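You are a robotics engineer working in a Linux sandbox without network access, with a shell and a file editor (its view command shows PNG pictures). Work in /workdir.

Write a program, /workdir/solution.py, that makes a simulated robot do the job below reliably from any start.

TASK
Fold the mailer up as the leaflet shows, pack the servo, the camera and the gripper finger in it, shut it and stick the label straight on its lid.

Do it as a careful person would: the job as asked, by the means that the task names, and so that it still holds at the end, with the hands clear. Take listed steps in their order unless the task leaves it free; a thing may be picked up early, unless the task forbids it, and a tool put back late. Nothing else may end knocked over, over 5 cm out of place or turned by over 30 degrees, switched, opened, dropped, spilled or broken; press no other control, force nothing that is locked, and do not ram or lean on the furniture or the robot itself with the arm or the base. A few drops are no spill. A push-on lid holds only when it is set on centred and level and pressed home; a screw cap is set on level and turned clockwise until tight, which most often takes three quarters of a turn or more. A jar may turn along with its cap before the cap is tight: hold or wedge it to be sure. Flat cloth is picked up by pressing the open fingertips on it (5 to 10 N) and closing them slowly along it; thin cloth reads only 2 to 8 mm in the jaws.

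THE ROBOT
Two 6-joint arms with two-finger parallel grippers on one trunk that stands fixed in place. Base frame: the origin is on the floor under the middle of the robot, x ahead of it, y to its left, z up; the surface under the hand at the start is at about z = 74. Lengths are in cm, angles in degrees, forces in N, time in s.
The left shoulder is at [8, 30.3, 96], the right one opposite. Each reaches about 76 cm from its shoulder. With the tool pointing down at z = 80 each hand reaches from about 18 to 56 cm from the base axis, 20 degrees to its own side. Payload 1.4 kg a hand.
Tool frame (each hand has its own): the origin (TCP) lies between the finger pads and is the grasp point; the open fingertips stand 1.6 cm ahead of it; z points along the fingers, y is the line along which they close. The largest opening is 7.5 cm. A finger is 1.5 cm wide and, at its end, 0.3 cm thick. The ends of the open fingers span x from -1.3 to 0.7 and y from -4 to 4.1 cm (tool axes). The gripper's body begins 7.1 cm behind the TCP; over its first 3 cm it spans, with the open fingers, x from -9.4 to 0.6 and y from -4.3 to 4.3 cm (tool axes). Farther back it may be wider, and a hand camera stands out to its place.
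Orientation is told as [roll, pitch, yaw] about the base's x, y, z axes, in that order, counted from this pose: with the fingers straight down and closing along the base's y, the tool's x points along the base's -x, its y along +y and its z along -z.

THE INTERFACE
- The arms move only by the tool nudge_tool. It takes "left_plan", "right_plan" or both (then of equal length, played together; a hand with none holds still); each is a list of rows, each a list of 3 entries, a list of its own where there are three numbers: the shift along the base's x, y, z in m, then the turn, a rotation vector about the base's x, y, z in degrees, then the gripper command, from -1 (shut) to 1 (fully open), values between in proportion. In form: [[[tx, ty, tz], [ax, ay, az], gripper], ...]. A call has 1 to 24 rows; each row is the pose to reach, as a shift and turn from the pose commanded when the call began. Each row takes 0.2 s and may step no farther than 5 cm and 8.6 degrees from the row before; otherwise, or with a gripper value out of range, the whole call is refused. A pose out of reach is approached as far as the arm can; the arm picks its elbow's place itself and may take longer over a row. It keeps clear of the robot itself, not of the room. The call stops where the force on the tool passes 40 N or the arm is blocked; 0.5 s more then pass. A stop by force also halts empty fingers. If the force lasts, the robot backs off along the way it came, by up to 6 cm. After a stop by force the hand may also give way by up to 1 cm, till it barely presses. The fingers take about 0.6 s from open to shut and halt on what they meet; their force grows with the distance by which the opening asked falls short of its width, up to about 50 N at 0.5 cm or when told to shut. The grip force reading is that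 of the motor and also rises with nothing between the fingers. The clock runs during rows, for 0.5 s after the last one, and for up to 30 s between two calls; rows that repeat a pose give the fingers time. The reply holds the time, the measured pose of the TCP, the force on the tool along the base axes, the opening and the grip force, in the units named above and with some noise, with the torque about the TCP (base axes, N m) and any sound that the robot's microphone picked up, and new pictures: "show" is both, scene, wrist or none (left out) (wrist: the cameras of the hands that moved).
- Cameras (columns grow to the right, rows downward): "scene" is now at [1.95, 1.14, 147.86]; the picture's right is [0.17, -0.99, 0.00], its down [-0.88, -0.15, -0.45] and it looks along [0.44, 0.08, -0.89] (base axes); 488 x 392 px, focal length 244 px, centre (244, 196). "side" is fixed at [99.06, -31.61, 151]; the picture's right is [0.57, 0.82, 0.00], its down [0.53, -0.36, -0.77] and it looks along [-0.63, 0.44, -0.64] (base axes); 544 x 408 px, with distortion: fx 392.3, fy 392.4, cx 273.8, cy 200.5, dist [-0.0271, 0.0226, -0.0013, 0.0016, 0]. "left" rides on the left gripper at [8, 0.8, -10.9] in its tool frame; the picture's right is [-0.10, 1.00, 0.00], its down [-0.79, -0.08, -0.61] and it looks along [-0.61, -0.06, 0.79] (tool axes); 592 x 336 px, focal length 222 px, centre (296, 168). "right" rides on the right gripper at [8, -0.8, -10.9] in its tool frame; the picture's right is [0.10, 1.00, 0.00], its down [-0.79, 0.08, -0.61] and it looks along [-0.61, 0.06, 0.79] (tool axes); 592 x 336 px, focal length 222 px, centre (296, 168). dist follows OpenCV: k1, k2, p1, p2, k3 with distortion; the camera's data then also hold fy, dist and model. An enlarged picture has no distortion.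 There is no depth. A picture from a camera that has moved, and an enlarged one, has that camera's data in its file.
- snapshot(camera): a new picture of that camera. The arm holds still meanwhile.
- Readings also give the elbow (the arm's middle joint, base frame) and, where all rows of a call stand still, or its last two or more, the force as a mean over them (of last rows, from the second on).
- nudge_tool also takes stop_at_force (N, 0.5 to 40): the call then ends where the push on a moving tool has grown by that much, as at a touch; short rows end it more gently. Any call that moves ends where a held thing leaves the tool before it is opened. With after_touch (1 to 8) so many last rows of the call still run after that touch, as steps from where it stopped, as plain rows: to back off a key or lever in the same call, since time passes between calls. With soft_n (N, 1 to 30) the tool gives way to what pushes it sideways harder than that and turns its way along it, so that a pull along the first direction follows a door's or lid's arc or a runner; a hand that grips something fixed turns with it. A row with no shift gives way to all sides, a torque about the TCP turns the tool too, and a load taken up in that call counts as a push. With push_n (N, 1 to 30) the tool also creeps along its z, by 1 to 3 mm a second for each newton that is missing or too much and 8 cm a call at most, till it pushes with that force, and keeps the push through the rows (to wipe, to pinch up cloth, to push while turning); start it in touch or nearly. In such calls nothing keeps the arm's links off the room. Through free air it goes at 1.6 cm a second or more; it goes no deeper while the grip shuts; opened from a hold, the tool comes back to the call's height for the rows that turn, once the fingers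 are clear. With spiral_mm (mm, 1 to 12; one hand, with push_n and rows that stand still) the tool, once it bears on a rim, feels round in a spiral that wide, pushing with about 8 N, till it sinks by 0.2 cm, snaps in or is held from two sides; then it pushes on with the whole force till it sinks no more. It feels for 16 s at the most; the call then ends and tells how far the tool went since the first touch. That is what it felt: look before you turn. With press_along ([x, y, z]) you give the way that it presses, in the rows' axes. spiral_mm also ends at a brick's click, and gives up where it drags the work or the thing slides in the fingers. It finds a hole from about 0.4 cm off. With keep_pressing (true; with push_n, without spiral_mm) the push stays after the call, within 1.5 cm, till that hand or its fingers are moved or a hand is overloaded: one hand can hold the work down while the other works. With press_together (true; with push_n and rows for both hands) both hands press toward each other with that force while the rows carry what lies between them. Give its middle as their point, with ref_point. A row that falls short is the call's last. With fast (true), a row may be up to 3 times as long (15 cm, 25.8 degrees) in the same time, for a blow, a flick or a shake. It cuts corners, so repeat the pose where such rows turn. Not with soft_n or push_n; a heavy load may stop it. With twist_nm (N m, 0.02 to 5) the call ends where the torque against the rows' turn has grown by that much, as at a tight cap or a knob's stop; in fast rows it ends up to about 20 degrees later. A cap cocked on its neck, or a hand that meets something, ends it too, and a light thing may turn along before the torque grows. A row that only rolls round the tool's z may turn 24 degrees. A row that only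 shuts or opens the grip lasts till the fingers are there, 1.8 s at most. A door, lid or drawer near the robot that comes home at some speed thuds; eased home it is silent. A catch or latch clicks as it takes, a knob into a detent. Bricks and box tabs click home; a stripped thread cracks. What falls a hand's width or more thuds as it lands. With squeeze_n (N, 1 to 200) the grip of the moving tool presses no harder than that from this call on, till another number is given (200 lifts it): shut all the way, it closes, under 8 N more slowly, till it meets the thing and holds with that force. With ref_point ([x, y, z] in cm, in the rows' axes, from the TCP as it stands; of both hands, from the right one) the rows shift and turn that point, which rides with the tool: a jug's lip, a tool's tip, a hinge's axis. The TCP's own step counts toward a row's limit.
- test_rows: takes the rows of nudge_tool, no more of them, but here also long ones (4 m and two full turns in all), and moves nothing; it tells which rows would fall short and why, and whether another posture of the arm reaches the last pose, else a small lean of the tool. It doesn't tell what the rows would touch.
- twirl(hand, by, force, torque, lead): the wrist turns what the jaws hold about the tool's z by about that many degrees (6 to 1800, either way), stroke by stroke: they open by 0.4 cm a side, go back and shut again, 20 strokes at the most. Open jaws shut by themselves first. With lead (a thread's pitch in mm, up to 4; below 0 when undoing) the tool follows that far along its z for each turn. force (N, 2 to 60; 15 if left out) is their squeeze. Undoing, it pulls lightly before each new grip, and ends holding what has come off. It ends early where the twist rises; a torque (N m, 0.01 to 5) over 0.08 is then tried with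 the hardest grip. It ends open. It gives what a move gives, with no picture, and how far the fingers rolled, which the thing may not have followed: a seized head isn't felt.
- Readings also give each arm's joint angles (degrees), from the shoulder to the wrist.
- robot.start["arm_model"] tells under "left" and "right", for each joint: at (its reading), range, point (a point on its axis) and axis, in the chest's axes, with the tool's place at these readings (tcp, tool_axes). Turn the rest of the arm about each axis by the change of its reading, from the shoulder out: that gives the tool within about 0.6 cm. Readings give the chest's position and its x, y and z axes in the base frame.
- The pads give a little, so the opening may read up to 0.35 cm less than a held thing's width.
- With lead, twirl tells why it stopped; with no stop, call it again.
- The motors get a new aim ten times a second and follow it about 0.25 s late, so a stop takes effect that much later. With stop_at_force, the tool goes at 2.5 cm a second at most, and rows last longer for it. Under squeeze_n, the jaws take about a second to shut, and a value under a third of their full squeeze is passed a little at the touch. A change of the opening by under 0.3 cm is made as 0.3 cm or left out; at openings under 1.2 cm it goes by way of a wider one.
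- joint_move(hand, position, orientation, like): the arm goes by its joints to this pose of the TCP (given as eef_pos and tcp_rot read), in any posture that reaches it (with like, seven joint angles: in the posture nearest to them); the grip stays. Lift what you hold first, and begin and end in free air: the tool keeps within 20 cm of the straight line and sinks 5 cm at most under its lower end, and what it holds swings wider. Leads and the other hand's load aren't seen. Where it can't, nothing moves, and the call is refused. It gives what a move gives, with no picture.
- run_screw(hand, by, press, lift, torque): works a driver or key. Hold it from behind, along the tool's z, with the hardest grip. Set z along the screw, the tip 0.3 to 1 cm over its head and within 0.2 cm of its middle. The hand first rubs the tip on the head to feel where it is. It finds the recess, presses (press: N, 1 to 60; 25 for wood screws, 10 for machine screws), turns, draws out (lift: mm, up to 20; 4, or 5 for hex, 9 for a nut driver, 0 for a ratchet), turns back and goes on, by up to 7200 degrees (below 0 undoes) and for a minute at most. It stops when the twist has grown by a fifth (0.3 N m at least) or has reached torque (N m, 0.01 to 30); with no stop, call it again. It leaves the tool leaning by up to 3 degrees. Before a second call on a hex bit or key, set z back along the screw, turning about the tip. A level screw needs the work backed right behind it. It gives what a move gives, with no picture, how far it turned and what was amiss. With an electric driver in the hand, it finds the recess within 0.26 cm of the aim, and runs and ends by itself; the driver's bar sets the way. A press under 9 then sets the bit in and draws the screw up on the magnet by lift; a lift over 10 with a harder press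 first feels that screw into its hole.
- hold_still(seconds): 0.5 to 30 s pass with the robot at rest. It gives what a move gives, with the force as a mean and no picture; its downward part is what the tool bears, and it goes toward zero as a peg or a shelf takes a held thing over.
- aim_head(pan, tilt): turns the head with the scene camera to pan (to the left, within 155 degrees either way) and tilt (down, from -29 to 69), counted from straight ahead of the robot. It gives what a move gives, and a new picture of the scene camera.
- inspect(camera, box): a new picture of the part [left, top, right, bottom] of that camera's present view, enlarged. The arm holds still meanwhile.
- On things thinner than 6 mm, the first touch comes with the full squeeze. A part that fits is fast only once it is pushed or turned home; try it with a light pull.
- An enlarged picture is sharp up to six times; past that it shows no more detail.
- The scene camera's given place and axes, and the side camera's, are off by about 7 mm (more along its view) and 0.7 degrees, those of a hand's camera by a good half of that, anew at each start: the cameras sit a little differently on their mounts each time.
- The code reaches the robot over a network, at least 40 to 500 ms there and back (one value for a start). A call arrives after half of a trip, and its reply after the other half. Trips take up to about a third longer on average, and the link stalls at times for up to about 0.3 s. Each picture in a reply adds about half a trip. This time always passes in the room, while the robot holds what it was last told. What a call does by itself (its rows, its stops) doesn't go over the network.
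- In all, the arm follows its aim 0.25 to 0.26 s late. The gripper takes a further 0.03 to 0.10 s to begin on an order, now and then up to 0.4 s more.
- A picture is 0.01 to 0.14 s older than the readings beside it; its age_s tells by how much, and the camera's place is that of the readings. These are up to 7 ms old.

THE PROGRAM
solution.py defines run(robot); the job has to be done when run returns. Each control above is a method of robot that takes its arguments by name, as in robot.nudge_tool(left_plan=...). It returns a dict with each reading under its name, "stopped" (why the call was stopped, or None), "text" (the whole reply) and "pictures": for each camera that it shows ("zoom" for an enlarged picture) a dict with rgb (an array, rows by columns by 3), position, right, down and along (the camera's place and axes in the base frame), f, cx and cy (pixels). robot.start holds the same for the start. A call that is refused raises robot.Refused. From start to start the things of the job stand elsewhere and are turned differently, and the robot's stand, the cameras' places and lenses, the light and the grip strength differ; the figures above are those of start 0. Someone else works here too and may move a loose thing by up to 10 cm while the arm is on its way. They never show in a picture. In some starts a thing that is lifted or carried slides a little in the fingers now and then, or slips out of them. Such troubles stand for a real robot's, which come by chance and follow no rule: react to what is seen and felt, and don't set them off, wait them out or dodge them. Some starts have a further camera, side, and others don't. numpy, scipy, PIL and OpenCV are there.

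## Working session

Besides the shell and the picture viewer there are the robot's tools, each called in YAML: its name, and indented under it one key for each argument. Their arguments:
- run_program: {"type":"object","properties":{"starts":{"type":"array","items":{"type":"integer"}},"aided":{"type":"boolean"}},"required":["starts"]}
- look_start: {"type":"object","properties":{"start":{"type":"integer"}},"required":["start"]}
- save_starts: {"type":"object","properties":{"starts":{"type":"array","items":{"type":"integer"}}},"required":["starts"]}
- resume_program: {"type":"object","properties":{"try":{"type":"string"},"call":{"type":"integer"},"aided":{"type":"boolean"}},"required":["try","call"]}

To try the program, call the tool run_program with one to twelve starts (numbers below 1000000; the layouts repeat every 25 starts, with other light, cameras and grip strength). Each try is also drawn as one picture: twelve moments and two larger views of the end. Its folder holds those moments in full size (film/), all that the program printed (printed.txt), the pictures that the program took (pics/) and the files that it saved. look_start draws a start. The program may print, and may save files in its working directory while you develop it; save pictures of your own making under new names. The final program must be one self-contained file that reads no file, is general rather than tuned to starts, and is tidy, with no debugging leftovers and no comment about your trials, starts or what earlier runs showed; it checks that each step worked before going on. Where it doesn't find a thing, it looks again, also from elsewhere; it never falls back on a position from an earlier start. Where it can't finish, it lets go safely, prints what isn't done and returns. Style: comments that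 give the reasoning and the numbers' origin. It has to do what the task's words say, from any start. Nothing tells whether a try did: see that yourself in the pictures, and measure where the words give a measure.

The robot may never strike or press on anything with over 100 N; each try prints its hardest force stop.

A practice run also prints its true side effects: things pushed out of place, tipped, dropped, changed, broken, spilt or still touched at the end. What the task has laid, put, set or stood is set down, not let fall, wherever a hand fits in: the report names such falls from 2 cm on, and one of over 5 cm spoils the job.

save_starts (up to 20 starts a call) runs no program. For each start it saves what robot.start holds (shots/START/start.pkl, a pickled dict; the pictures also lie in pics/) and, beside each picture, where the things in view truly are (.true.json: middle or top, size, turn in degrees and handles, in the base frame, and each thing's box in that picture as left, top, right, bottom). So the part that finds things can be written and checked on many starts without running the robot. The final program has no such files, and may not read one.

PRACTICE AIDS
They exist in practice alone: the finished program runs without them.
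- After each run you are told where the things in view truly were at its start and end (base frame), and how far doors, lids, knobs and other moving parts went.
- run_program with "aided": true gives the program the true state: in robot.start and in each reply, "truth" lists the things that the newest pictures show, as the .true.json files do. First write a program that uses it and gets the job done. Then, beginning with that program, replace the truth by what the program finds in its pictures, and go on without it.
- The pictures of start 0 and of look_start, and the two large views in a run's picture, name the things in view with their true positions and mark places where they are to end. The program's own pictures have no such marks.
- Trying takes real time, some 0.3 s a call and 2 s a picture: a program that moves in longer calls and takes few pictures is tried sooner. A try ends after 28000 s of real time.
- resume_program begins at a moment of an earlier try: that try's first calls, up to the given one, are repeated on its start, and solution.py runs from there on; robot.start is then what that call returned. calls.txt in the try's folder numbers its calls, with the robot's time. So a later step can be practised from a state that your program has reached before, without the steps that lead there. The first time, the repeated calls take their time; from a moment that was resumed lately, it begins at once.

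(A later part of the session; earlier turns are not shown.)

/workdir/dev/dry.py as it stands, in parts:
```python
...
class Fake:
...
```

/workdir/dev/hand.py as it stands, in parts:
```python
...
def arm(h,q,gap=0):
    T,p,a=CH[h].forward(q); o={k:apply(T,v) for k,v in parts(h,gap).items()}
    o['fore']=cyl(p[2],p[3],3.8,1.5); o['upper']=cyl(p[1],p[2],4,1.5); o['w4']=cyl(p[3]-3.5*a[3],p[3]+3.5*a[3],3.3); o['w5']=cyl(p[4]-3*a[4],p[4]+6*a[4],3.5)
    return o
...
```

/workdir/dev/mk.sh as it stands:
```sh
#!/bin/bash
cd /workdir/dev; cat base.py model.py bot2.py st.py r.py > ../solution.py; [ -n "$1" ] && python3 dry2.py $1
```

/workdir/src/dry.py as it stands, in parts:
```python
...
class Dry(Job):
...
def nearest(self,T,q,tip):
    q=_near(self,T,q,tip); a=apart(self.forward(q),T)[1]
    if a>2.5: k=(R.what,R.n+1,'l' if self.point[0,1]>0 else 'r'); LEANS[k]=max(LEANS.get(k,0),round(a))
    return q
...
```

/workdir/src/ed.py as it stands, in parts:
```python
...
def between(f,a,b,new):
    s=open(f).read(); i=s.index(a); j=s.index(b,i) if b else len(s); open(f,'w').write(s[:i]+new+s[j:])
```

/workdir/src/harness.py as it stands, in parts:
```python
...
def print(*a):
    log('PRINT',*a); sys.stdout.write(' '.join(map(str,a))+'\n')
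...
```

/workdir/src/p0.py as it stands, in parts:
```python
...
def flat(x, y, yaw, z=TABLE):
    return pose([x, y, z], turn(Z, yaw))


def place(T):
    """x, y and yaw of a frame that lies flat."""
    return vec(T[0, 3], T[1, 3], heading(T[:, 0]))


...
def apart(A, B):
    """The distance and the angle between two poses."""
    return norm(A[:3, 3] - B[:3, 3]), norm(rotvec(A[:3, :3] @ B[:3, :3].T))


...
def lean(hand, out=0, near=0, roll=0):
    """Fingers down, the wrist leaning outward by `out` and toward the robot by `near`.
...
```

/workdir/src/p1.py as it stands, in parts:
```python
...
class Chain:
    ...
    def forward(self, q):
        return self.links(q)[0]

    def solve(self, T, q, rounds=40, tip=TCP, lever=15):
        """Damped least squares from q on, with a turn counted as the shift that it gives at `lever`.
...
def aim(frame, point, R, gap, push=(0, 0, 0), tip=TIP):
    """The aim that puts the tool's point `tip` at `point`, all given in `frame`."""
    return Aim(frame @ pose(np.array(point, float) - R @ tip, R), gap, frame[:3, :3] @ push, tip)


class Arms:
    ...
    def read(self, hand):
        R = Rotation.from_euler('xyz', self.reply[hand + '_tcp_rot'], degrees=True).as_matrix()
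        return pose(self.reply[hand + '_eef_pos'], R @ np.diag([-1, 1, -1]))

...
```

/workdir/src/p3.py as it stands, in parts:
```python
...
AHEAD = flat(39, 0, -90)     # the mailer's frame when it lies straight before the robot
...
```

```bash
cd /workdir; cat > /tmp/lab.py <<'E'
import sys
sys.argv=['x','[]','-q']
exec(open('/workdir/src/dry.py').read())
import hand
R=fake.Fake(0); R.what=''; J=Dry(R); ch=J.arms.chain['right']
def show(g):
    q=ch.at
    start=aim(AHEAD,[38,-14,26],lean('right',0,8,10),0).T
    for s in (0,.2,.4,.6,.8): q=ch.solve(between(start,g.T,s),q)[0]
    try: q=ch.nearest(g.T,q,g.tip)
    except Failed: return ' FAIL'
    m=np.minimum(q-ch.range[:,0],ch.range[:,1]-q)
    A=hand.arm('right',q,0); d={k:np.hypot(np.maximum(p[:,0]-15,0),np.maximum(p[:,2]-89.5,0)).min() for k,p in A.items() if k not in ('upper',)}
    k=min(d,key=d.get)
    return f' | J{m.argmin()+1}:{m.min():2.0f} J6 {q[5]:4.0f} dev {apart(ch.forward(q),g.T)[1]:.0f} {k} {d[k]:.1f}'
for M in (flat(43.5,1,-80),flat(42,1,-80),flat(42,1,-90),flat(44,1,-80),flat(44,1,-90),flat(46,1,-80)):
    for nm,p,near in (('low',(2.5,-2.1,7.5),68),('back',(2.5,-5.5,7.8),68),('low62',(2.5,-2.1,7.5),62),('away',(12,-7,13),50)):
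        print(place(M),f'{nm:6}',*[show(aim(M,p,lean('right',o,near,r),0)) for o,r in ((0,90),(0,-90),(10,-90),(-10,-90))])
E
python3 /tmp/lab.py; grep -h -o "[^.]*\(itself\|own body\|keeps clear\)[^.]*" runs/1*/log.txt runs/0[5-9]*/log.txt | cut -c1-200 | sort | uniq -c | sort -rn | head
```

```text
[ 43.5   1.  -80. ] low     | J4:36 J6  -67 dev 0 w4 1.9  | J6:13 J6  105 dev 0 w4 2.0  | J4:11 J6  101 dev 0 w4 2.6  | J6: 6 J6  112 dev 0 w4 2.1
[ 43.5   1.  -80. ] back    | J4:36 J6  -64 dev 0 w4 0.1  | J6:10 J6  108 dev 0 w4 0.0  | J4: 7 J6  103 dev 0 w4 0.0  | J6: 4 J6  114 dev 1 w4 0.3
[ 43.5   1.  -80. ] low62   | J3:46 J6  -63 dev 0 w4 3.9  | J6:10 J6  108 dev 0 w4 4.1  | J6:14 J6  104 dev 0 w4 4.3  | J6: 4 J6  114 dev 1 w4 4.2
[ 43.5   1.  -80. ] away    | J3:30 J6  -64 dev 0 w5 9.4  | J6:15 J6  103 dev 0 cam 9.7  | J3:18 J6   97 dev 0 cam 9.8  | J6: 8 J6  110 dev 0 cam 10.0
[ 42.   1. -80.] low     | J4:36 J6  -66 dev 0 w4 0.9  | J6:11 J6  107 dev 0 w4 0.8  | J4: 9 J6  102 dev 0 w4 1.3  | J6: 4 J6  114 dev 0 w4 1.1
[ 42.   1. -80.] back    | J3:37 J6  -62 dev 0 w4 0.1  | J6: 9 J6  109 dev 0 w4 0.0  | J4: 5 J6  104 dev 0 w4 0.0  | J6: 4 J6  114 dev 2 w4 0.0
[ 42.   1. -80.] low62   | J3:44 J6  -61 dev 0 w4 3.1  | J6: 8 J6  110 dev 0 w4 3.0  | J6:13 J6  105 dev 0 w4 3.1  | J6: 4 J6  114 dev 2 w4 3.2
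[ 42.   1. -80.] away    | J3:28 J6  -62 dev 0 w5 8.4  | J6:14 J6  104 dev 0 cam 8.5  | J3:15 J6   98 dev 0 cam 8.8  | J6: 6 J6  112 dev 0 cam 8.6
[ 42.   1. -90.] low     | J5:33 J6  -54 dev 0 w4 1.8  | J6: 4 J6  114 dev 2 w4 0.4  | J6: 8 J6  110 dev 0 w4 0.3  | J6: 4 J6  114 dev 8 w4 0.0
[ 42.   1. -90.] back    | J5:29 J6  -48 dev 0 w5 0.7  | J6: 4 J6  114 dev 5 w4 0.0  | J6: 4 J6  114 dev 0 w4 0.0  | J6: 4 J6  114 dev 11 w4 0.0
[ 42.   1. -90.] low62   | J5:37 J6  -49 dev 0 w4 4.1  | J6: 4 J6  114 dev 6 w4 2.1  | J6: 4 J6  114 dev 0 w4 2.2  | J6: 4 J6  114 dev 11 w4 1.5
[ 42.   1. -90.] away    | J3:36 J6  -45 dev 0 w5 7.1  | J6: 4 J6  114 dev 6 cam 7.1  | J6: 5 J6  113 dev 0 w5 7.7  | J6: 4 J6  114 dev 12 cam 6.0
[ 44.   1. -80.] low     | J4:36 J6  -68 dev 0 w4 2.3  | J6:13 J6  105 dev 0 w4 2.4  | J4:12 J6  101 dev 0 w4 3.1  | J6: 7 J6  111 dev 0 w4 2.4
[ 44.   1. -80.] back    | J4:36 J6  -65 dev 0 w4 0.1  | J6:11 J6  107 dev 0 w4 0.0  | J4: 7 J6  103 dev 0 w4 0.4  | J6: 4 J6  114 dev 1 w4 0.4
[ 44.   1. -80.] low62   | J3:46 J6  -64 dev 0 w4 4.3  | J6:10 J6  108 dev 0 w4 4.4  | J6:15 J6  103 dev 0 w4 4.7  | J6: 4 J6  114 dev 0 w4 4.6
[ 44.   1. -80.] away    | J3:31 J6  -64 dev 0 w5 9.7  | J6:15 J6  103 dev 0 cam 10.1  | J3:19 J6   97 dev 0 cam 10.2  | J6: 9 J6  109 dev 0 cam 10.4
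[ 44.   1. -90.] low     | J5:35 J6  -57 dev 0 w4 3.2  | J6: 4 J6  114 dev 1 w4 1.8  | J6: 9 J6  109 dev 0 w4 1.8  | J6: 4 J6  114 dev 6 w4 1.4
[ 44.   1. -90.] back    | J5:31 J6  -52 dev 0 w4 1.3  | J6: 4 J6  114 dev 4 w4 0.0  | J6: 6 J6  112 dev 0 w4 0.0  | J6: 4 J6  114 dev 9 w4 0.0
[ 44.   1. -90.] low62   | J5:39 J6  -52 dev 0 w4 5.3  | J6: 4 J6  114 dev 4 w4 3.6  | J6: 5 J6  113 dev 0 w4 3.6  | J6: 4 J6  114 dev 9 w4 3.1
[ 44.   1. -90.] away    | J3:37 J6  -49 dev 0 w5 8.4  | J6: 4 J6  114 dev 4 w5 8.9  | J6: 7 J6  111 dev 0 motor 9.0  | J6: 4 J6  114 dev 10 cam 8.1
[ 46.   1. -80.] low     | J4:37 J6  -70 dev 0 w4 3.9  | J6:14 J6  104 dev 0 w4 4.1  | J4:15 J6  100 dev 0 w4 4.9  | J6: 9 J6  109 dev 0 w4 4.0
[ 46.   1. -80.] back    | J4:36 J6  -67 dev 0 w4 1.4  | J6:12 J6  106 dev 0 w4 1.3  | J4:10 J6  101 dev 0 w4 1.9  | J6: 6 J6  112 dev 0 w4 1.6
[ 46.   1. -80.] low62   | J3:49 J6  -66 dev 0 w4 5.7  | J6:12 J6  106 dev 0 w4 5.9  | J6:16 J6  102 dev 0 w4 6.4  | J6: 6 J6  112 dev 0 w4 6.0
[ 46.   1. -80.] away    | J3:34 J6  -67 dev 0 w5 11.3  | J6:17 J6  101 dev 0 cam 11.8  | J6:22 J6   96 dev 0 cam 11.8  | J6:11 J6  107 dev 0 motor 12.0
```

```bash
cd /workdir; for r in 109_start192 109_start191; do sed -n '/=== 18,1/,$p' runs/$r/log.txt | grep -v LABEL | cut -c1-200 | head -14; done; grep -h -i -E "clear|itself|own" runs/*/log.txt | sed 's/.*g[0-9.]* *//' | cut -c1-200 | sort | uniq -c | sort -rn | head -8
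```

```text
=== 18,1 sticking the label on call 628 t 1104 22:31:14
629   r[18.1,-3.1,17.8] e[0.1,-0.1,-0.2] F[1,-1,1] g02  LAB(43.5,-18.3,16.2,-84,t50) 
630 LOOK [ 42.6  -0.1 -82.6] err [-0.1  0.1 -0.6] n 159  
631   l[-11.0,5.0,13.7] e[0,0,-0.2] F[-1,-3,0] g00 r[2.5,-2.0,12.9] e[0,-0.2,0] F[2,0,1] g02  LAB(43.1,-2.4,11.6,-83,t28) 
632 LOOK [ 42.6  -0.1 -82.5] err [-0.1  0.1 -0.5] n 96  
633   r[2.4,-1.7,11.6] e[-0.1,0.1,0.1] F[0,0,1] g02  LAB(43.3,-2.0,10.3,-83,t27) 
635   r[3.5,-1.9,11.0] e[0.3,-0.1,-0.5] F[-2,1,-1] g02  LAB(43.3,-3.2,9.6,-82,t28) 
637   r[3.0,-1.6,9.5] e[-0.1,0.2,0.2] F[0,-1,1] g02  LAB(43.8,-2.7,8.5,-82,t21) 
638   r[2.9,-1.9,8.2] e[-0.2,0.2,0] F[2,0,2] g02  LAB(43.7,-2.7,7.8,-82,t9) 
639   r[2.9,-2.0,7.7] e[-0.2,0.2,0.2] F[-1,1,0] g02  LAB(43.7,-2.8,7.5,-82,t3) 
640   l[2.5,3.0,7.5] e[0,0,0.1] F[-1,0,1] g00  LAB(43.6,-2.8,7.4,-83,t1) 
641   l[2.5,3.0,7.4] e[0,0,0.5] F[-2,-2,6] g00  
642   r[3.0,-1.8,7.9] e[-0.1,0.1,-0.1] F[0,0,-2] g1.02  
643   r[3.2,-5.5,8.2] e[0,-0.2,-0.1] F[0,1,-2] g1.02  LAB(43.5,-2.8,7.0,-83,t2) 
=== 18,1 sticking the label on call 404 t 768 22:14:50
405   r[18.0,-2.9,17.9] e[0,0.1,-0.1] F[0,2,-1] g04  LAB(45.9,-17.8,16.6,-79,t49) 
406 LOOK [ 43.1  -0.1 -78.1] err [-0.6 -0.1 -0.1] n 150  
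407   l[-11.0,5.0,13.9] e[0,0,0] F[-1,-2,-1] g00 r[2.5,-1.9,12.8] e[0,-0.1,-0.1] F[2,-2,1] g04  LAB(44.2,-1.9,11.4,-79,t28) 
408 LOOK [ 43.   -0.2 -77.9] err [-0.7 -0.2  0.1] n 97  
409   r[2.5,-1.8,11.4] e[0,0,-0.1] F[0,0,0] g04  LAB(44.2,-1.9,10.0,-78,t27) 
411   r[3.2,-1.9,11.5] e[0,-0.1,0] F[-1,1,-2] g04  LAB(44.1,-2.4,10.0,-77,t28) 
413   r[3.3,-1.8,9.3] e[0.1,0,0] F[0,-1,1] g04  LAB(44.6,-2.5,8.3,-77,t18) 
414   r[3.1,-1.9,8.4] e[-0.1,0.2,0.2] F[1,0,1] g04  LAB(44.6,-2.5,7.8,-77,t10) 
415   r[3.1,-2.0,7.7] e[-0.1,0.1,0.2] F[1,0,1] g04  LAB(44.5,-2.6,7.4,-77,t2) 
416   l[2.5,3.0,7.5] e[0,0,0.1] F[0,0,2] g00  
417   l[2.5,3.0,7.4] e[0,0,0.5] F[-1,1,8] g00  
418   r[3.3,-1.8,8.1] e[0.1,0.1,0.1] F[0,1,-1] g1.04  
419   r[3.4,-5.4,8.1] e[0.1,-0.1,-0.2] F[0,1,0] g1.04  LAB(44.4,-2.7,7.0,-77,t2) 
      6 ap 2.0  M=[41.5, -2.2, 74.1],-100.0,0
      2 ap 2.04  M=[38.1, -0.4, 74.2],-98.0,0
      2 ap 2.0  M=[41.5, -2.2, 74.2],-100.0,0
      1 ap 2.99  M=[41.5, -2.2, 74.1],-100.0,0
      1 ap 2.0  M=[41.4, -1.7, 74.2],-101.0,0
      1 ap 1.99  M=[41.5, -2.2, 74.1],-100.0,0
      1 ap 1.99  M=[41.3, -3.3, 74.2],-100.0,0
      1 ap 0.0  M=[41.5, -2.2, 74.1],-100.0,0
```

View /workdir/start0/pics/000_side.png

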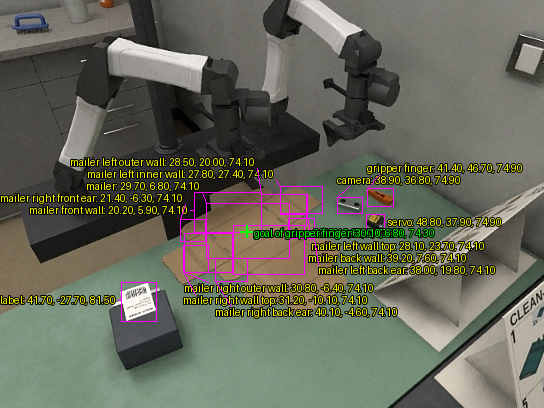

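```bash
cd /workdir/src; ls -la; wc -l p*.py; cat mk.sh; cat extra.py | head -80
```

```text
total 224
drwxr-xr-x  2 agent agent  4096 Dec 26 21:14 .
drwxr-xr-x 12 agent agent  4096 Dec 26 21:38 ..
-rw-r--r--  1 agent agent  1897 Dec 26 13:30 collect.py
-rwxr-xr-x  1 agent agent   239 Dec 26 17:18 ctx.sh
-rw-r--r--  1 agent agent  5291 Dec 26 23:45 dry.py
-rwxr-xr-x  1 agent agent    96 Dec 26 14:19 dry_all.sh
-rw-r--r--  1 agent agent   279 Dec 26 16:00 ed.py
-rw-r--r--  1 agent agent   623 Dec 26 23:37 extra.py
-rw-r--r--  1 agent agent   761 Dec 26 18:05 extra_seat.txt
-rw-r--r--  1 agent agent  3317 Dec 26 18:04 fake.py
-rw-r--r--  1 agent agent  8446 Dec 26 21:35 harness.py
-rwxr-xr-x  1 agent agent   361 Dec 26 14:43 last.sh
-rwxr-xr-x  1 agent agent   402 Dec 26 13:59 mk.sh
-rw-r--r--  1 agent agent  2063 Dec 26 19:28 off.py
-rw-r--r--  1 agent agent  3057 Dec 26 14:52 p0.py
-rw-r--r--  1 agent agent 12539 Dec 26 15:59 p1.py
-rw-r--r--  1 agent agent 22720 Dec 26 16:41 p2.py
-rw-r--r--  1 agent agent 12651 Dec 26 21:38 p3.py
-rw-r--r--  1 agent agent 14354 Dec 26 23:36 p4.py
-rw-r--r--  1 agent agent 26975 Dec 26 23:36 p5.py
-rw-r--r--  1 agent agent 17427 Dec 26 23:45 p6.py
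-rw-r--r--  1 agent agent   456 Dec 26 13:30 q.py
-rw-r--r--  1 agent agent  1832 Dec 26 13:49 t1.py
-rw-r--r--  1 agent agent  2871 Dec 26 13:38 t2.py
-rw-r--r--  1 agent agent  1528 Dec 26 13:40 t3.py
-rw-r--r--  1 agent agent   855 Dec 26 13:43 t4.py
-rw-r--r--  1 agent agent   842 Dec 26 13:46 t5.py
-rw-r--r--  1 agent agent   701 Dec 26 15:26 t6.py
-rw-r--r--  1 agent agent  1295 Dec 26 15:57 t7.py
   132 p0.py
   251 p1.py
   458 p2.py
   248 p3.py
   254 p4.py
   497 p5.py
   326 p6.py
  2166 total
#!/bin/bash
# usage: mk.sh "dev_run arguments"  (no argument: the plain program)
cd /workdir/src; cat p0.py p1.py p2.py p3.py p4.py p5.py p6.py > ../solution.py
if [ $# -gt 0 ]; then cat harness.py >> ../solution.py; [ -f extra.py ] && cat extra.py >> ../solution.py; echo "def run(robot): dev_run(robot,$1)" >> ../solution.py; fi
python3 -c "import ast;ast.parse(open('/workdir/solution.py').read())"
OFFS={211:(0,0),221:(0.5,0),217:(0,0.5),236:(0.5,0.4),246:(-0.5,0.4),242:(-0.5,-0.5),200:(0.5,-0.5),205:(-0.6,0),202:(0,-0.6),216:(0.8,0),215:(0,0.8),219:(0,0)}
_fl2=fit_label
def fit_label(view,frame,rise):
    F,s=_fl2(view,frame,rise)
    if rise>0.01:
        o=OFFS[int(os.getcwd().split('start')[-1])]; log('OFFS',o); F=F@pose([0,*o])
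    return F,s
def _end(job):
    job.snap('right'); t=PROXY.truth['label']; T=job.arms.true('right')@pose(TIP); log('HELD',apply(inv(T),t['centre']),t['yaw']-place(job.label)[2],t['tilt'])
Job.steps=lambda job:[('cal',[job.calibrate]),('label',[job.take_label,partial(_end,job)])]
```

```bash
cd /workdir/src; cat p6.py
```

```text
# ---------------------------------------------------------------- packing, shutting, labelling

TRIES = 3           # for each step
LID_TOP = 6.9       # of the shut lid
# The right arm's postures, as joint angles, with its fingers level and with them pointing down.
WRIST_LEVEL, WRIST_DOWN = (10, 10, 140, -50, 12, 105), (20, 27, 99, 30, 70, -61)
LABEL_U = 2.5       # where the leaflet shows the label on the lid, its long side from front to back
# The right hand's lean outward and its roll on the label: the second way is for a feeder that
# stands so that the last joint would pass its end.
LABEL_HOLDS = [(0, 90), (10, -90)]


def on_lid(lid, back=0, lift=0):
    """A point `back` from the lid's front crease and `lift` over it, with the lid that far down from upright."""
    return vec(0, 6.15, 6.95) + (11.94 - back) * vec(0, -sin(lid), cos(lid)) + lift * vec(0, cos(lid), sin(lid))


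def on_flap(lid, bend, radius):
    return on_lid(lid) + radius * vec(0, -sin(lid + bend), cos(lid + bend))


class Job(Folder):
    """Packs the box, shuts it and labels it."""

    label_in_hand, label_hold = False, LABEL_HOLDS[0]

    def in_box(self, frame):
        return np.all(np.abs(apply(inv(self.M), frame[:3, 3])[:2]) < (9, 6))

    def pack(self, name):
        u = BERTHS[name][0]
        for _ in range(5):
            self.centre_box()
            self.find_spare(name, self.spares[name][:2, 3])
            if self.in_box(self.spares[name]):
                return
            way = self.packing_grip(name, self.spares[name])
            if way is None:
                self.set_aside(name, footprint(self.M, [box(-20, 20, -14, 14)]))
            elif self.take(name, way):
                break
        else:
            raise Failed(f'the {name} could not be taken')
        _, near, v = way

        def berth(side=u):
            return self.M @ flat(side, v, 0, CARD)

        # High up, the hand keeps away from the lid as far as the spare's front end allows.
        held = inv(grip_frame(name, np.eye(4), way[0]))
        front_end = v + min(apply(held, raised(outline, 0))[:, 1].min() for outline in SPARES[name]['outline'])
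        offset = max(-2.5, -5 - front_end)
        # Low over the table for as long as can be; then over the side wall and in.
        # The way there leads round the lid's wing, from which even the hand's camera is clear at u = -31.
        now = self.arms.aim['left']
        side, back, _ = apply(inv(self.M), now.T[:3, 3])
        around = [now.but(min(0, -31 - side) * self.M[:3, 0])] if back > -4 else []
        self.carry(around + [over(berth(u), near, 0, 3.5, -2) for u in (-26, -17)], swing=8)
        self.look()
        self.carry([over(berth(-16), near, 0, OVER_WALL, -2.5), over(berth(0.8 * u), near, 0, OVER_WALL, offset)])
        if self.look():
            self.carry(over(berth(0.8 * u), near, 0, OVER_WALL, offset))
        self.carry(over(berth(), near, 0, 3, 0.25 * offset), step=2.5)
        self.check_follows('left', most=1.2)
        gap = self.set_down(berth(), near)
        self.spares[name] = berth() @ held
        self.go(left=[over(berth(0.8 * u), near, gap, 9, -2.5), over(berth(-15), near, gap, 12, -4)])

    def check_packed(self):
        """All three must lie inside; one that is seen elsewhere on the table is packed again."""
        self.centre_box()
        view = self.zoom(self.M[:3, 3] + 2 * Z, 15)
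        for name in SPARES:
            score, frame = spot_spare(view, name, self.M[:2, 3] - 11, self.M[:2, 3] + 11)
            if score < LIKELY or not self.in_box(frame):
                self.pack(name)

    def wing(self, hand, bend, gap, back=0, push=0, lid=0, out=42):
        s = SIDE[hand]
        frame = self.M @ about(vec(0, 6.15, 6.95), U, lid)
        point = s * (8.72 + 4.4 * cos(bend)), 6.15 - 4.4 * sin(bend), 15.1
        return aim(frame, point, turn(Z, -s * bend) @ lean(hand, out, 0, 90), gap, tip=TCP).but(back=back, push=-push * Z)

    def bend_wings(self):
        """Both hands turn the wings in, and by them lower the lid till they enter the box."""
        self.go(**{h: self.at([SIDE[h] * 21, 2, 22], lean(h, 35, 0, 70), 3.5) for h in HANDS}, step=4.5, swing=8)
        self.approach(lambda: {h: self.wing(h, 0, 3.5, 7) for h in HANDS})
        self.both(self.wing, [(0, 3.5)])
        self.both(self.wing, [(0, 0)], hold=2)
        for hand in HANDS:
            self.check_grip(hand)
        self.both(self.wing, [(bend, 0, 0, 1) for bend in (20, 35, 55, 70, 82, 94)], step=1.5)
        self.folds.update(each('wing', 90))
        self.both(self.wing, [(94, 0, 0, 2.5, lid) for lid in (5, 10, 15, 20, 25, 30, 34, 38)], step=1.5)
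        self.folds['lid'] = 38
        self.check_follows(*HANDS)

    def backstop(self, push=0, off=0, z=4.8, u=1):
        """The left hand behind the back wall, which keeps the box from sliding away."""
        return self.at([u, 6.75 + off, z], lean('left', 54, -14, 90), 0, [0, -push, 0])

    def get_behind(self):
        if apart(self.arms.aim['left'].T, self.backstop().T)[0] > 2:
            self.go(left=[self.at([-16, 8, 12], lean('left', 38, -3, 80), 0), self.backstop(0, 2.2, 8, -3), self.backstop(0, 1.5)])
        self.go(left=self.backstop(0, 0.1), step=1)

    def bend_flap(self):
        """The right hand takes the tuck flap from the side and bends it down; the left lets go of its wing."""
        def flap(lid, bend, gap, back=0, push=(0, 0)):
            along = vec(0, -sin(lid + bend), cos(lid + bend))
            dip = np.interp(lid + bend, [38, 65, 100], [4.5, 3, 1.5])
            R = turn(Z, -1.5 * back) @ tool(vec(-cos(dip), 0, -sin(dip)), along)
            return self.at(on_flap(lid, bend, 3.6) + (8.3 + back) * U, R, gap, [0, push[0], -push[1]], TCP)

        def let_go(hand):
            self.go(**{hand: self.wing(hand, 90, 1.5, lid=38)}, hold=1)
            self.go(**{hand: self.wing(hand, 90, 1.5, 3.3, lid=38, out=34)})

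        self.go(right=self.wing('right', 91, 0, lid=38), left=self.wing('left', 93, 0, push=5, lid=38))
        let_go('right')
        self.go(right=self.at([16, -7, 15], lean('right', 25, 50, 20), 3))
        self.go(right=self.arms.by_joints('right', flap(38, 0, 3, 6), WRIST_LEVEL))
        self.go(right=flap(38, 0, 3))
        self.pinch('right', flap(38, 0, 0))
        self.go(right=flap(38, 0, 0, push=(0, 1)), left=self.wing('left', 91, 0, lid=38))
        let_go('left')
        self.go(left=self.at([-16, -7, 14], lean('left', 25, 45, 25), 3))
        self.get_behind()
        for lid, bend, push in ((40, 22, 2), (42, 50, 2), (42, 75, 2), (42, 104, 2), (40, 75, 1), (38, 52, 0)):
            self.go(right=flap(lid, bend, 0, push=(push, push / 2)), left=self.backstop(0.8 * push),
                    step=1.5, hold=1, trim=0.6)
        self.check_grip('right')
        self.go(right=flap(37, 49, 2.5), left=self.backstop(0, 0.3), hold=2)
        self.go(right=flap(37, 49, 2.5, 8))
        self.folds.update(lid=35, flap=46)

    def look_at_lid(self):
        """The lid stands edge on to the scene camera, so the right hand looks from the side.

        Tells whether the flap's tip is behind the front wall.
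        """
        self.go(right=self.arms.by_joints('right', self.at([21, -4, 19], lean('right', 14, 12, 90), 7.5), WRIST_DOWN))
        self.look()
        self.folds = likeliest_folds(self.snap('right'), self.M, self.folds, {'lid': (24, 90), 'flap': (12, 126)})
        tip = on_flap(self.folds['lid'], self.folds['flap'], 6.16)
        return tip[1] > -7 and tip[2] < 8

    def tuck_flap(self):
        """One finger on the flap and one on the lid steer the flap behind the front wall."""
        def astride(lid, bend, radius=4.3, lift=0, push=(0, 0), more=0):
            lower = on_flap(lid, bend, radius) + (0.14 + more) * vec(0, cos(lid + bend), sin(lid + bend))
            span = on_lid(lid, 2.6, 0.14 + lift + more) - lower
            gap, near = min(7.5, norm(span)), max(12, heading(span[1:]))
            return self.at(lower + vec(1, gap / 2 * cos(near), gap / 2 * sin(near)), lean('right', 12, near, 90),
                           gap, [0, push[0], -push[1]])

        for _ in range(3):
            if self.look_at_lid():
                return
            lid, bend = self.folds['lid'], self.folds['flap']
            if lid > 58:
                raise Failed('the flap lies outside the front wall')
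            self.get_behind()
            self.go(right=astride(lid, bend, lift=2).but(back=5))
            self.go(right=astride(lid, bend, lift=2).but(back=1), trim=0.6)
            for low, flap, *more in ((38, 50, 4.3, 2, (0, 0.5)), (41, 65, 4.3, 1.5, (0.5, 1.5)),
                                     (44, 80, 4.3, 0.8, (1.5, 2.5)), (46, 95, 4.3, 0.3, (2.5, 2.5)),
                                     (48, 108, 4.3, 0, (3, 2.5)), (51, 118, 4.3, 0, (2.5, 2.5)), (58, 118, 4.2, 0, (2, 3)),
                                     (64, 116, 3.9, 0, (2, 3)), (70, 112, 3.3, 0, (2, 3))):
                self.go(right=astride(max(low, lid), flap, *more), left=self.backstop(0.6 * more[2][0]),
                        step=0.7, hold=1, trim=0.6)
            self.go(right=astride(70, 112, 3.3, more=0.8), left=self.backstop(0, 0.5), hold=2)
            self.go(right=astride(70, 112, 3.3, more=1.5).but(back=5, shift=6 * Z))
            self.folds.update(lid=64, flap=108)
        raise Failed('the flap does not go behind the front wall')

    def press_lid(self):
        def finger(lid, push, lift=0):
            return self.at(on_lid(lid, 2, 0) + vec(1, 0, 0.2 + lift), lean('right', 20, 10, 90), 0, [0, 0, -push])

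        lid = self.folds['lid']
        self.get_behind()
        self.go(right=[finger(lid, 0, 6), finger(lid, 0, 1)], left=self.backstop(0, 0.5))
        self.go(right=[finger(max(lid, low), push) for low, push in ((72, 2), (80, 4), (88, 6), (90, 15))], step=0.7, hold=2)
        self.folds.update(lid=90, flap=90)
        shut = self.arms.miss('right')[2] < 0.4
        self.go(right=[finger(90, 0), finger(90, 0, 6)], left=[self.backstop(0, 1), self.backstop(0, 1.5, 10, -5)], ramp=5)
        self.go(left=self.at([-19, -4, 17], lean('left', 20, 20, 70), 2), step=4.5)
        if not (self.look_at_lid() and shut and self.folds['lid'] > 83):
            raise Failed('the lid is not shut')
        self.folds.update(lid=90, flap=90)

    def label_fingers(self, frame, v, z, near, gap=0):
        """The tip of the right hand's lower finger at v and z in `frame`."""
        out, roll = self.label_hold
        return aim(frame, vec(0, v, z) + gap / 2 * vec(0, cos(near), sin(near)), lean('right', out, near, roll), gap)

    def take_label(self):
        """The lower finger lifts the label's free end; then the fingers shut on it and peel it off."""
        def low(v, z, gap):
            return self.label_fingers(self.label, v, z, 33, gap)

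        if self.label_in_hand:
            return
        for _ in range(3):
            self.find_label()
            for self.label_hold in LABEL_HOLDS + LABEL_HOLDS[:1]:
                if self.reaches('right', low(-2.3, 0.6, 0)):
                    break
            self.go(right=[low(-6, 11, 4), low(-6.5, 4, 4)], step=4.5, swing=8, hold=1)
            # The hand's own camera tells where the label lies to the fingers, also in height.
            seen, share = fit_label(self.snap('right'), self.label, 0.03)
            if share > 0.4:
                break
            self.go(right=low(-6, 11, 4))
            self.park('right')
        else:
            raise Failed('the hand\'s camera does not see the label')
        self.label = seen
        self.go(right=low(-5.4, -1.3, 4))
        self.go(right=low(-5.2, -1.3, 4), trim=0.8)
        self.go(right=low(-3.65, -1.3, 4), step=0.5, trim=0.6)
        # The free end swings up about a line near v = -1.3, till it lies along the finger's pad.
        self.go(right=[low(v, z, 4) for v, z in ((-3.25, -0.55), (-2.9, 0), (-2.35, 0.6))], step=0.3, trim=0.6)
        self.go(right=[low(-2.35, 0.6, gap) for gap in (3.3, 2.6, 2, 1.4, 0.8, 0)], hold=2, trim=0.3)
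        self.go(right=[low(v, z, 0) for v, z in ((-2, 1.7), (-1.3, 3), (-0.3, 4.5), (0.5, 6))], step=0.5)
        self.label_in_hand = True
        self.go(right=low(0.5, 10, 0), step=1.5)

    def stick_label(self):
        """Lays the label's far end on the lid, pins it there with the left hand, lets go and dabs it down."""
        def holding(v, z, gap=0):
            return self.label_fingers(self.M @ pose([LABEL_U, 0, LID_TOP]) @ amend, v, z, 68, gap)

        def dab(v, z, push=0, u=LABEL_U):
            return self.at([u, v, LID_TOP + z], lean('left', 30, -5, 90), 0, [0, 0, -push])

        amend = np.eye(4)
        self.go(right=self.label_fingers(self.M @ pose(18 * U), -3, 18, 45))
        self.look()
        self.approach(lambda: dict(right=holding(-1.8, 6), left=dab(5, 7, u=-11)))
        for _ in range(3):
            self.go(right=holding(-1.8, 4.6), trim=0.8, hold=1)
            # The label may lie askew in the fingers. It hangs by 29 degrees, its middle 2.4 from the fingertips.
            straight = self.M @ pose([LABEL_U, -1.8, LID_TOP + 4.6], turn(U, -29)) @ pose([0, 2.4, 0])
            seen, share = spot_held_label(self.zoom(straight[:3, 3], 10), straight)
            if share < 0.3:
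                self.label_in_hand = False
                raise Failed('the label is not in the hand')
            u, _, yaw = place(inv(self.M) @ seen)
            if abs(u - LABEL_U) < 0.5 and abs(yaw) < 1.5:
                break
            amend = flat(0, 0, -yaw, 0) @ pose([LABEL_U - u, 0, 0]) @ amend
        for v, z in ((-1.75, 2.4), (-2.05, 1.3), (-2.15, 0.6)):
            self.go(right=holding(v, z), step=0.4, trim=0.6)
        self.go(left=[dab(5, 7, u=-5), dab(3, 3), dab(3, 0.5)], step=2)
        self.go(left=dab(3, 0, 4), step=0.3, hold=1)
        self.label_in_hand = False
        self.go(right=holding(-2.15, 0.6, 1), hold=2)
        self.go(right=holding(-5.5, 0.9, 1), step=0.5)
        self.go(right=self.label_fingers(self.M @ pose(12 * U), -7, 13, 50, 1), step=2)
        # Wiping would drag the box along.
        last = 3
        for v in (0.5, -1.5, -3.2):
            self.go(left=[dab(last, 1), dab(v, 1), dab(v, 0, 6)], step=1, ramp=3, hold=1)
            last = v
        self.go(left=[dab(last, 0), dab(last, 5), dab(0, 9, u=-15)])
        self.park()
        frame, share = fit_label(self.zoom(apply(self.M, [0, 0, LID_TOP]), 13), self.M @ pose([LABEL_U, 0, LID_TOP]), 0.003)
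        if share < 0.4:
            raise Failed('the label is not on the lid')

    def back_off(self):
        """Takes all force off, puts back a spare that is held, and draws both hands back along their fingers."""
        for hand in HANDS:
            self.arms.aim[hand] = Aim(self.arms.true(hand), self.arms.aim[hand].gap)
        with suppress(Failed):
            self.put_back()
        for hand in HANDS:
            now = self.arms.aim[hand]
            gap = 0 if hand == 'right' and self.label_in_hand else min(7.5, self.arms.gap(hand) + 1.2)
            with suppress(Failed):
                self.go(**{hand: now.but(gap=gap)}, hold=2, options=dict(squeeze_n=200))
        for hand in HANDS:
            now = self.arms.aim[hand]
            for way in (now.but(back=5), now.but(back=5, shift=6 * Z)) if now.T[2, 3] < TABLE + 20 else ():
                with suppress(Failed):
                    self.go(**{hand: way})
        with suppress(Failed):
            self.park()

    def steps(self):
        """What is to be done, each with the moves that do it. A step that fails is begun anew."""
        return [('measuring the blank', [self.calibrate]), ('finding the things', [self.survey]),
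                ('laying the blank straight', [self.lay_straight, self.calibrate_in_place, self.lay_straight]),
                ('bending the inner walls', [self.bend_inner_walls]),
                ('raising the front wall', [self.lift_front_wall, self.raise_front_wall]),
                *((f'folding the {h} front ear', [partial(self.fold_front_ear, h)]) for h in HANDS[::-1]),
                *((f'folding the {h} back ear', [partial(self.fold_back_ear, h)]) for h in HANDS),
                ('folding the right side', [self.raise_back_wall, partial(self.fold_side, 'right'), self.change_holder]),
                ('folding the left side', [self.hold_right_wall, partial(self.fold_side, 'left'), self.slide_box]),
                *((f'packing the {name}', [partial(self.pack, name)]) for name in SPARES),
                ('checking what is packed', [self.check_packed]),
                ('bending the wings', [self.bend_wings]), ('bending the flap', [self.bend_flap]),
                ('shutting the lid', [self.tuck_flap, self.press_lid]), ('sticking the label on', [self.take_label, self.stick_label])]


def run(robot):
    job = Job(robot)
    steps = job.steps()
    for done, (what, moves) in enumerate(steps):
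        for _ in range(TRIES):
            try:
                for move in moves:
                    move()
                break
            except (Failed, robot.Refused) as trouble:
                print(f'Trouble in {what}: {trouble}.')
                with suppress(robot.Refused):
                    job.back_off()
        else:
            print('Not done: ' + ', '.join(what for what, _ in steps[done:]) + '.')
            return
    print('The mailer is folded, packed, shut and labelled.')
```

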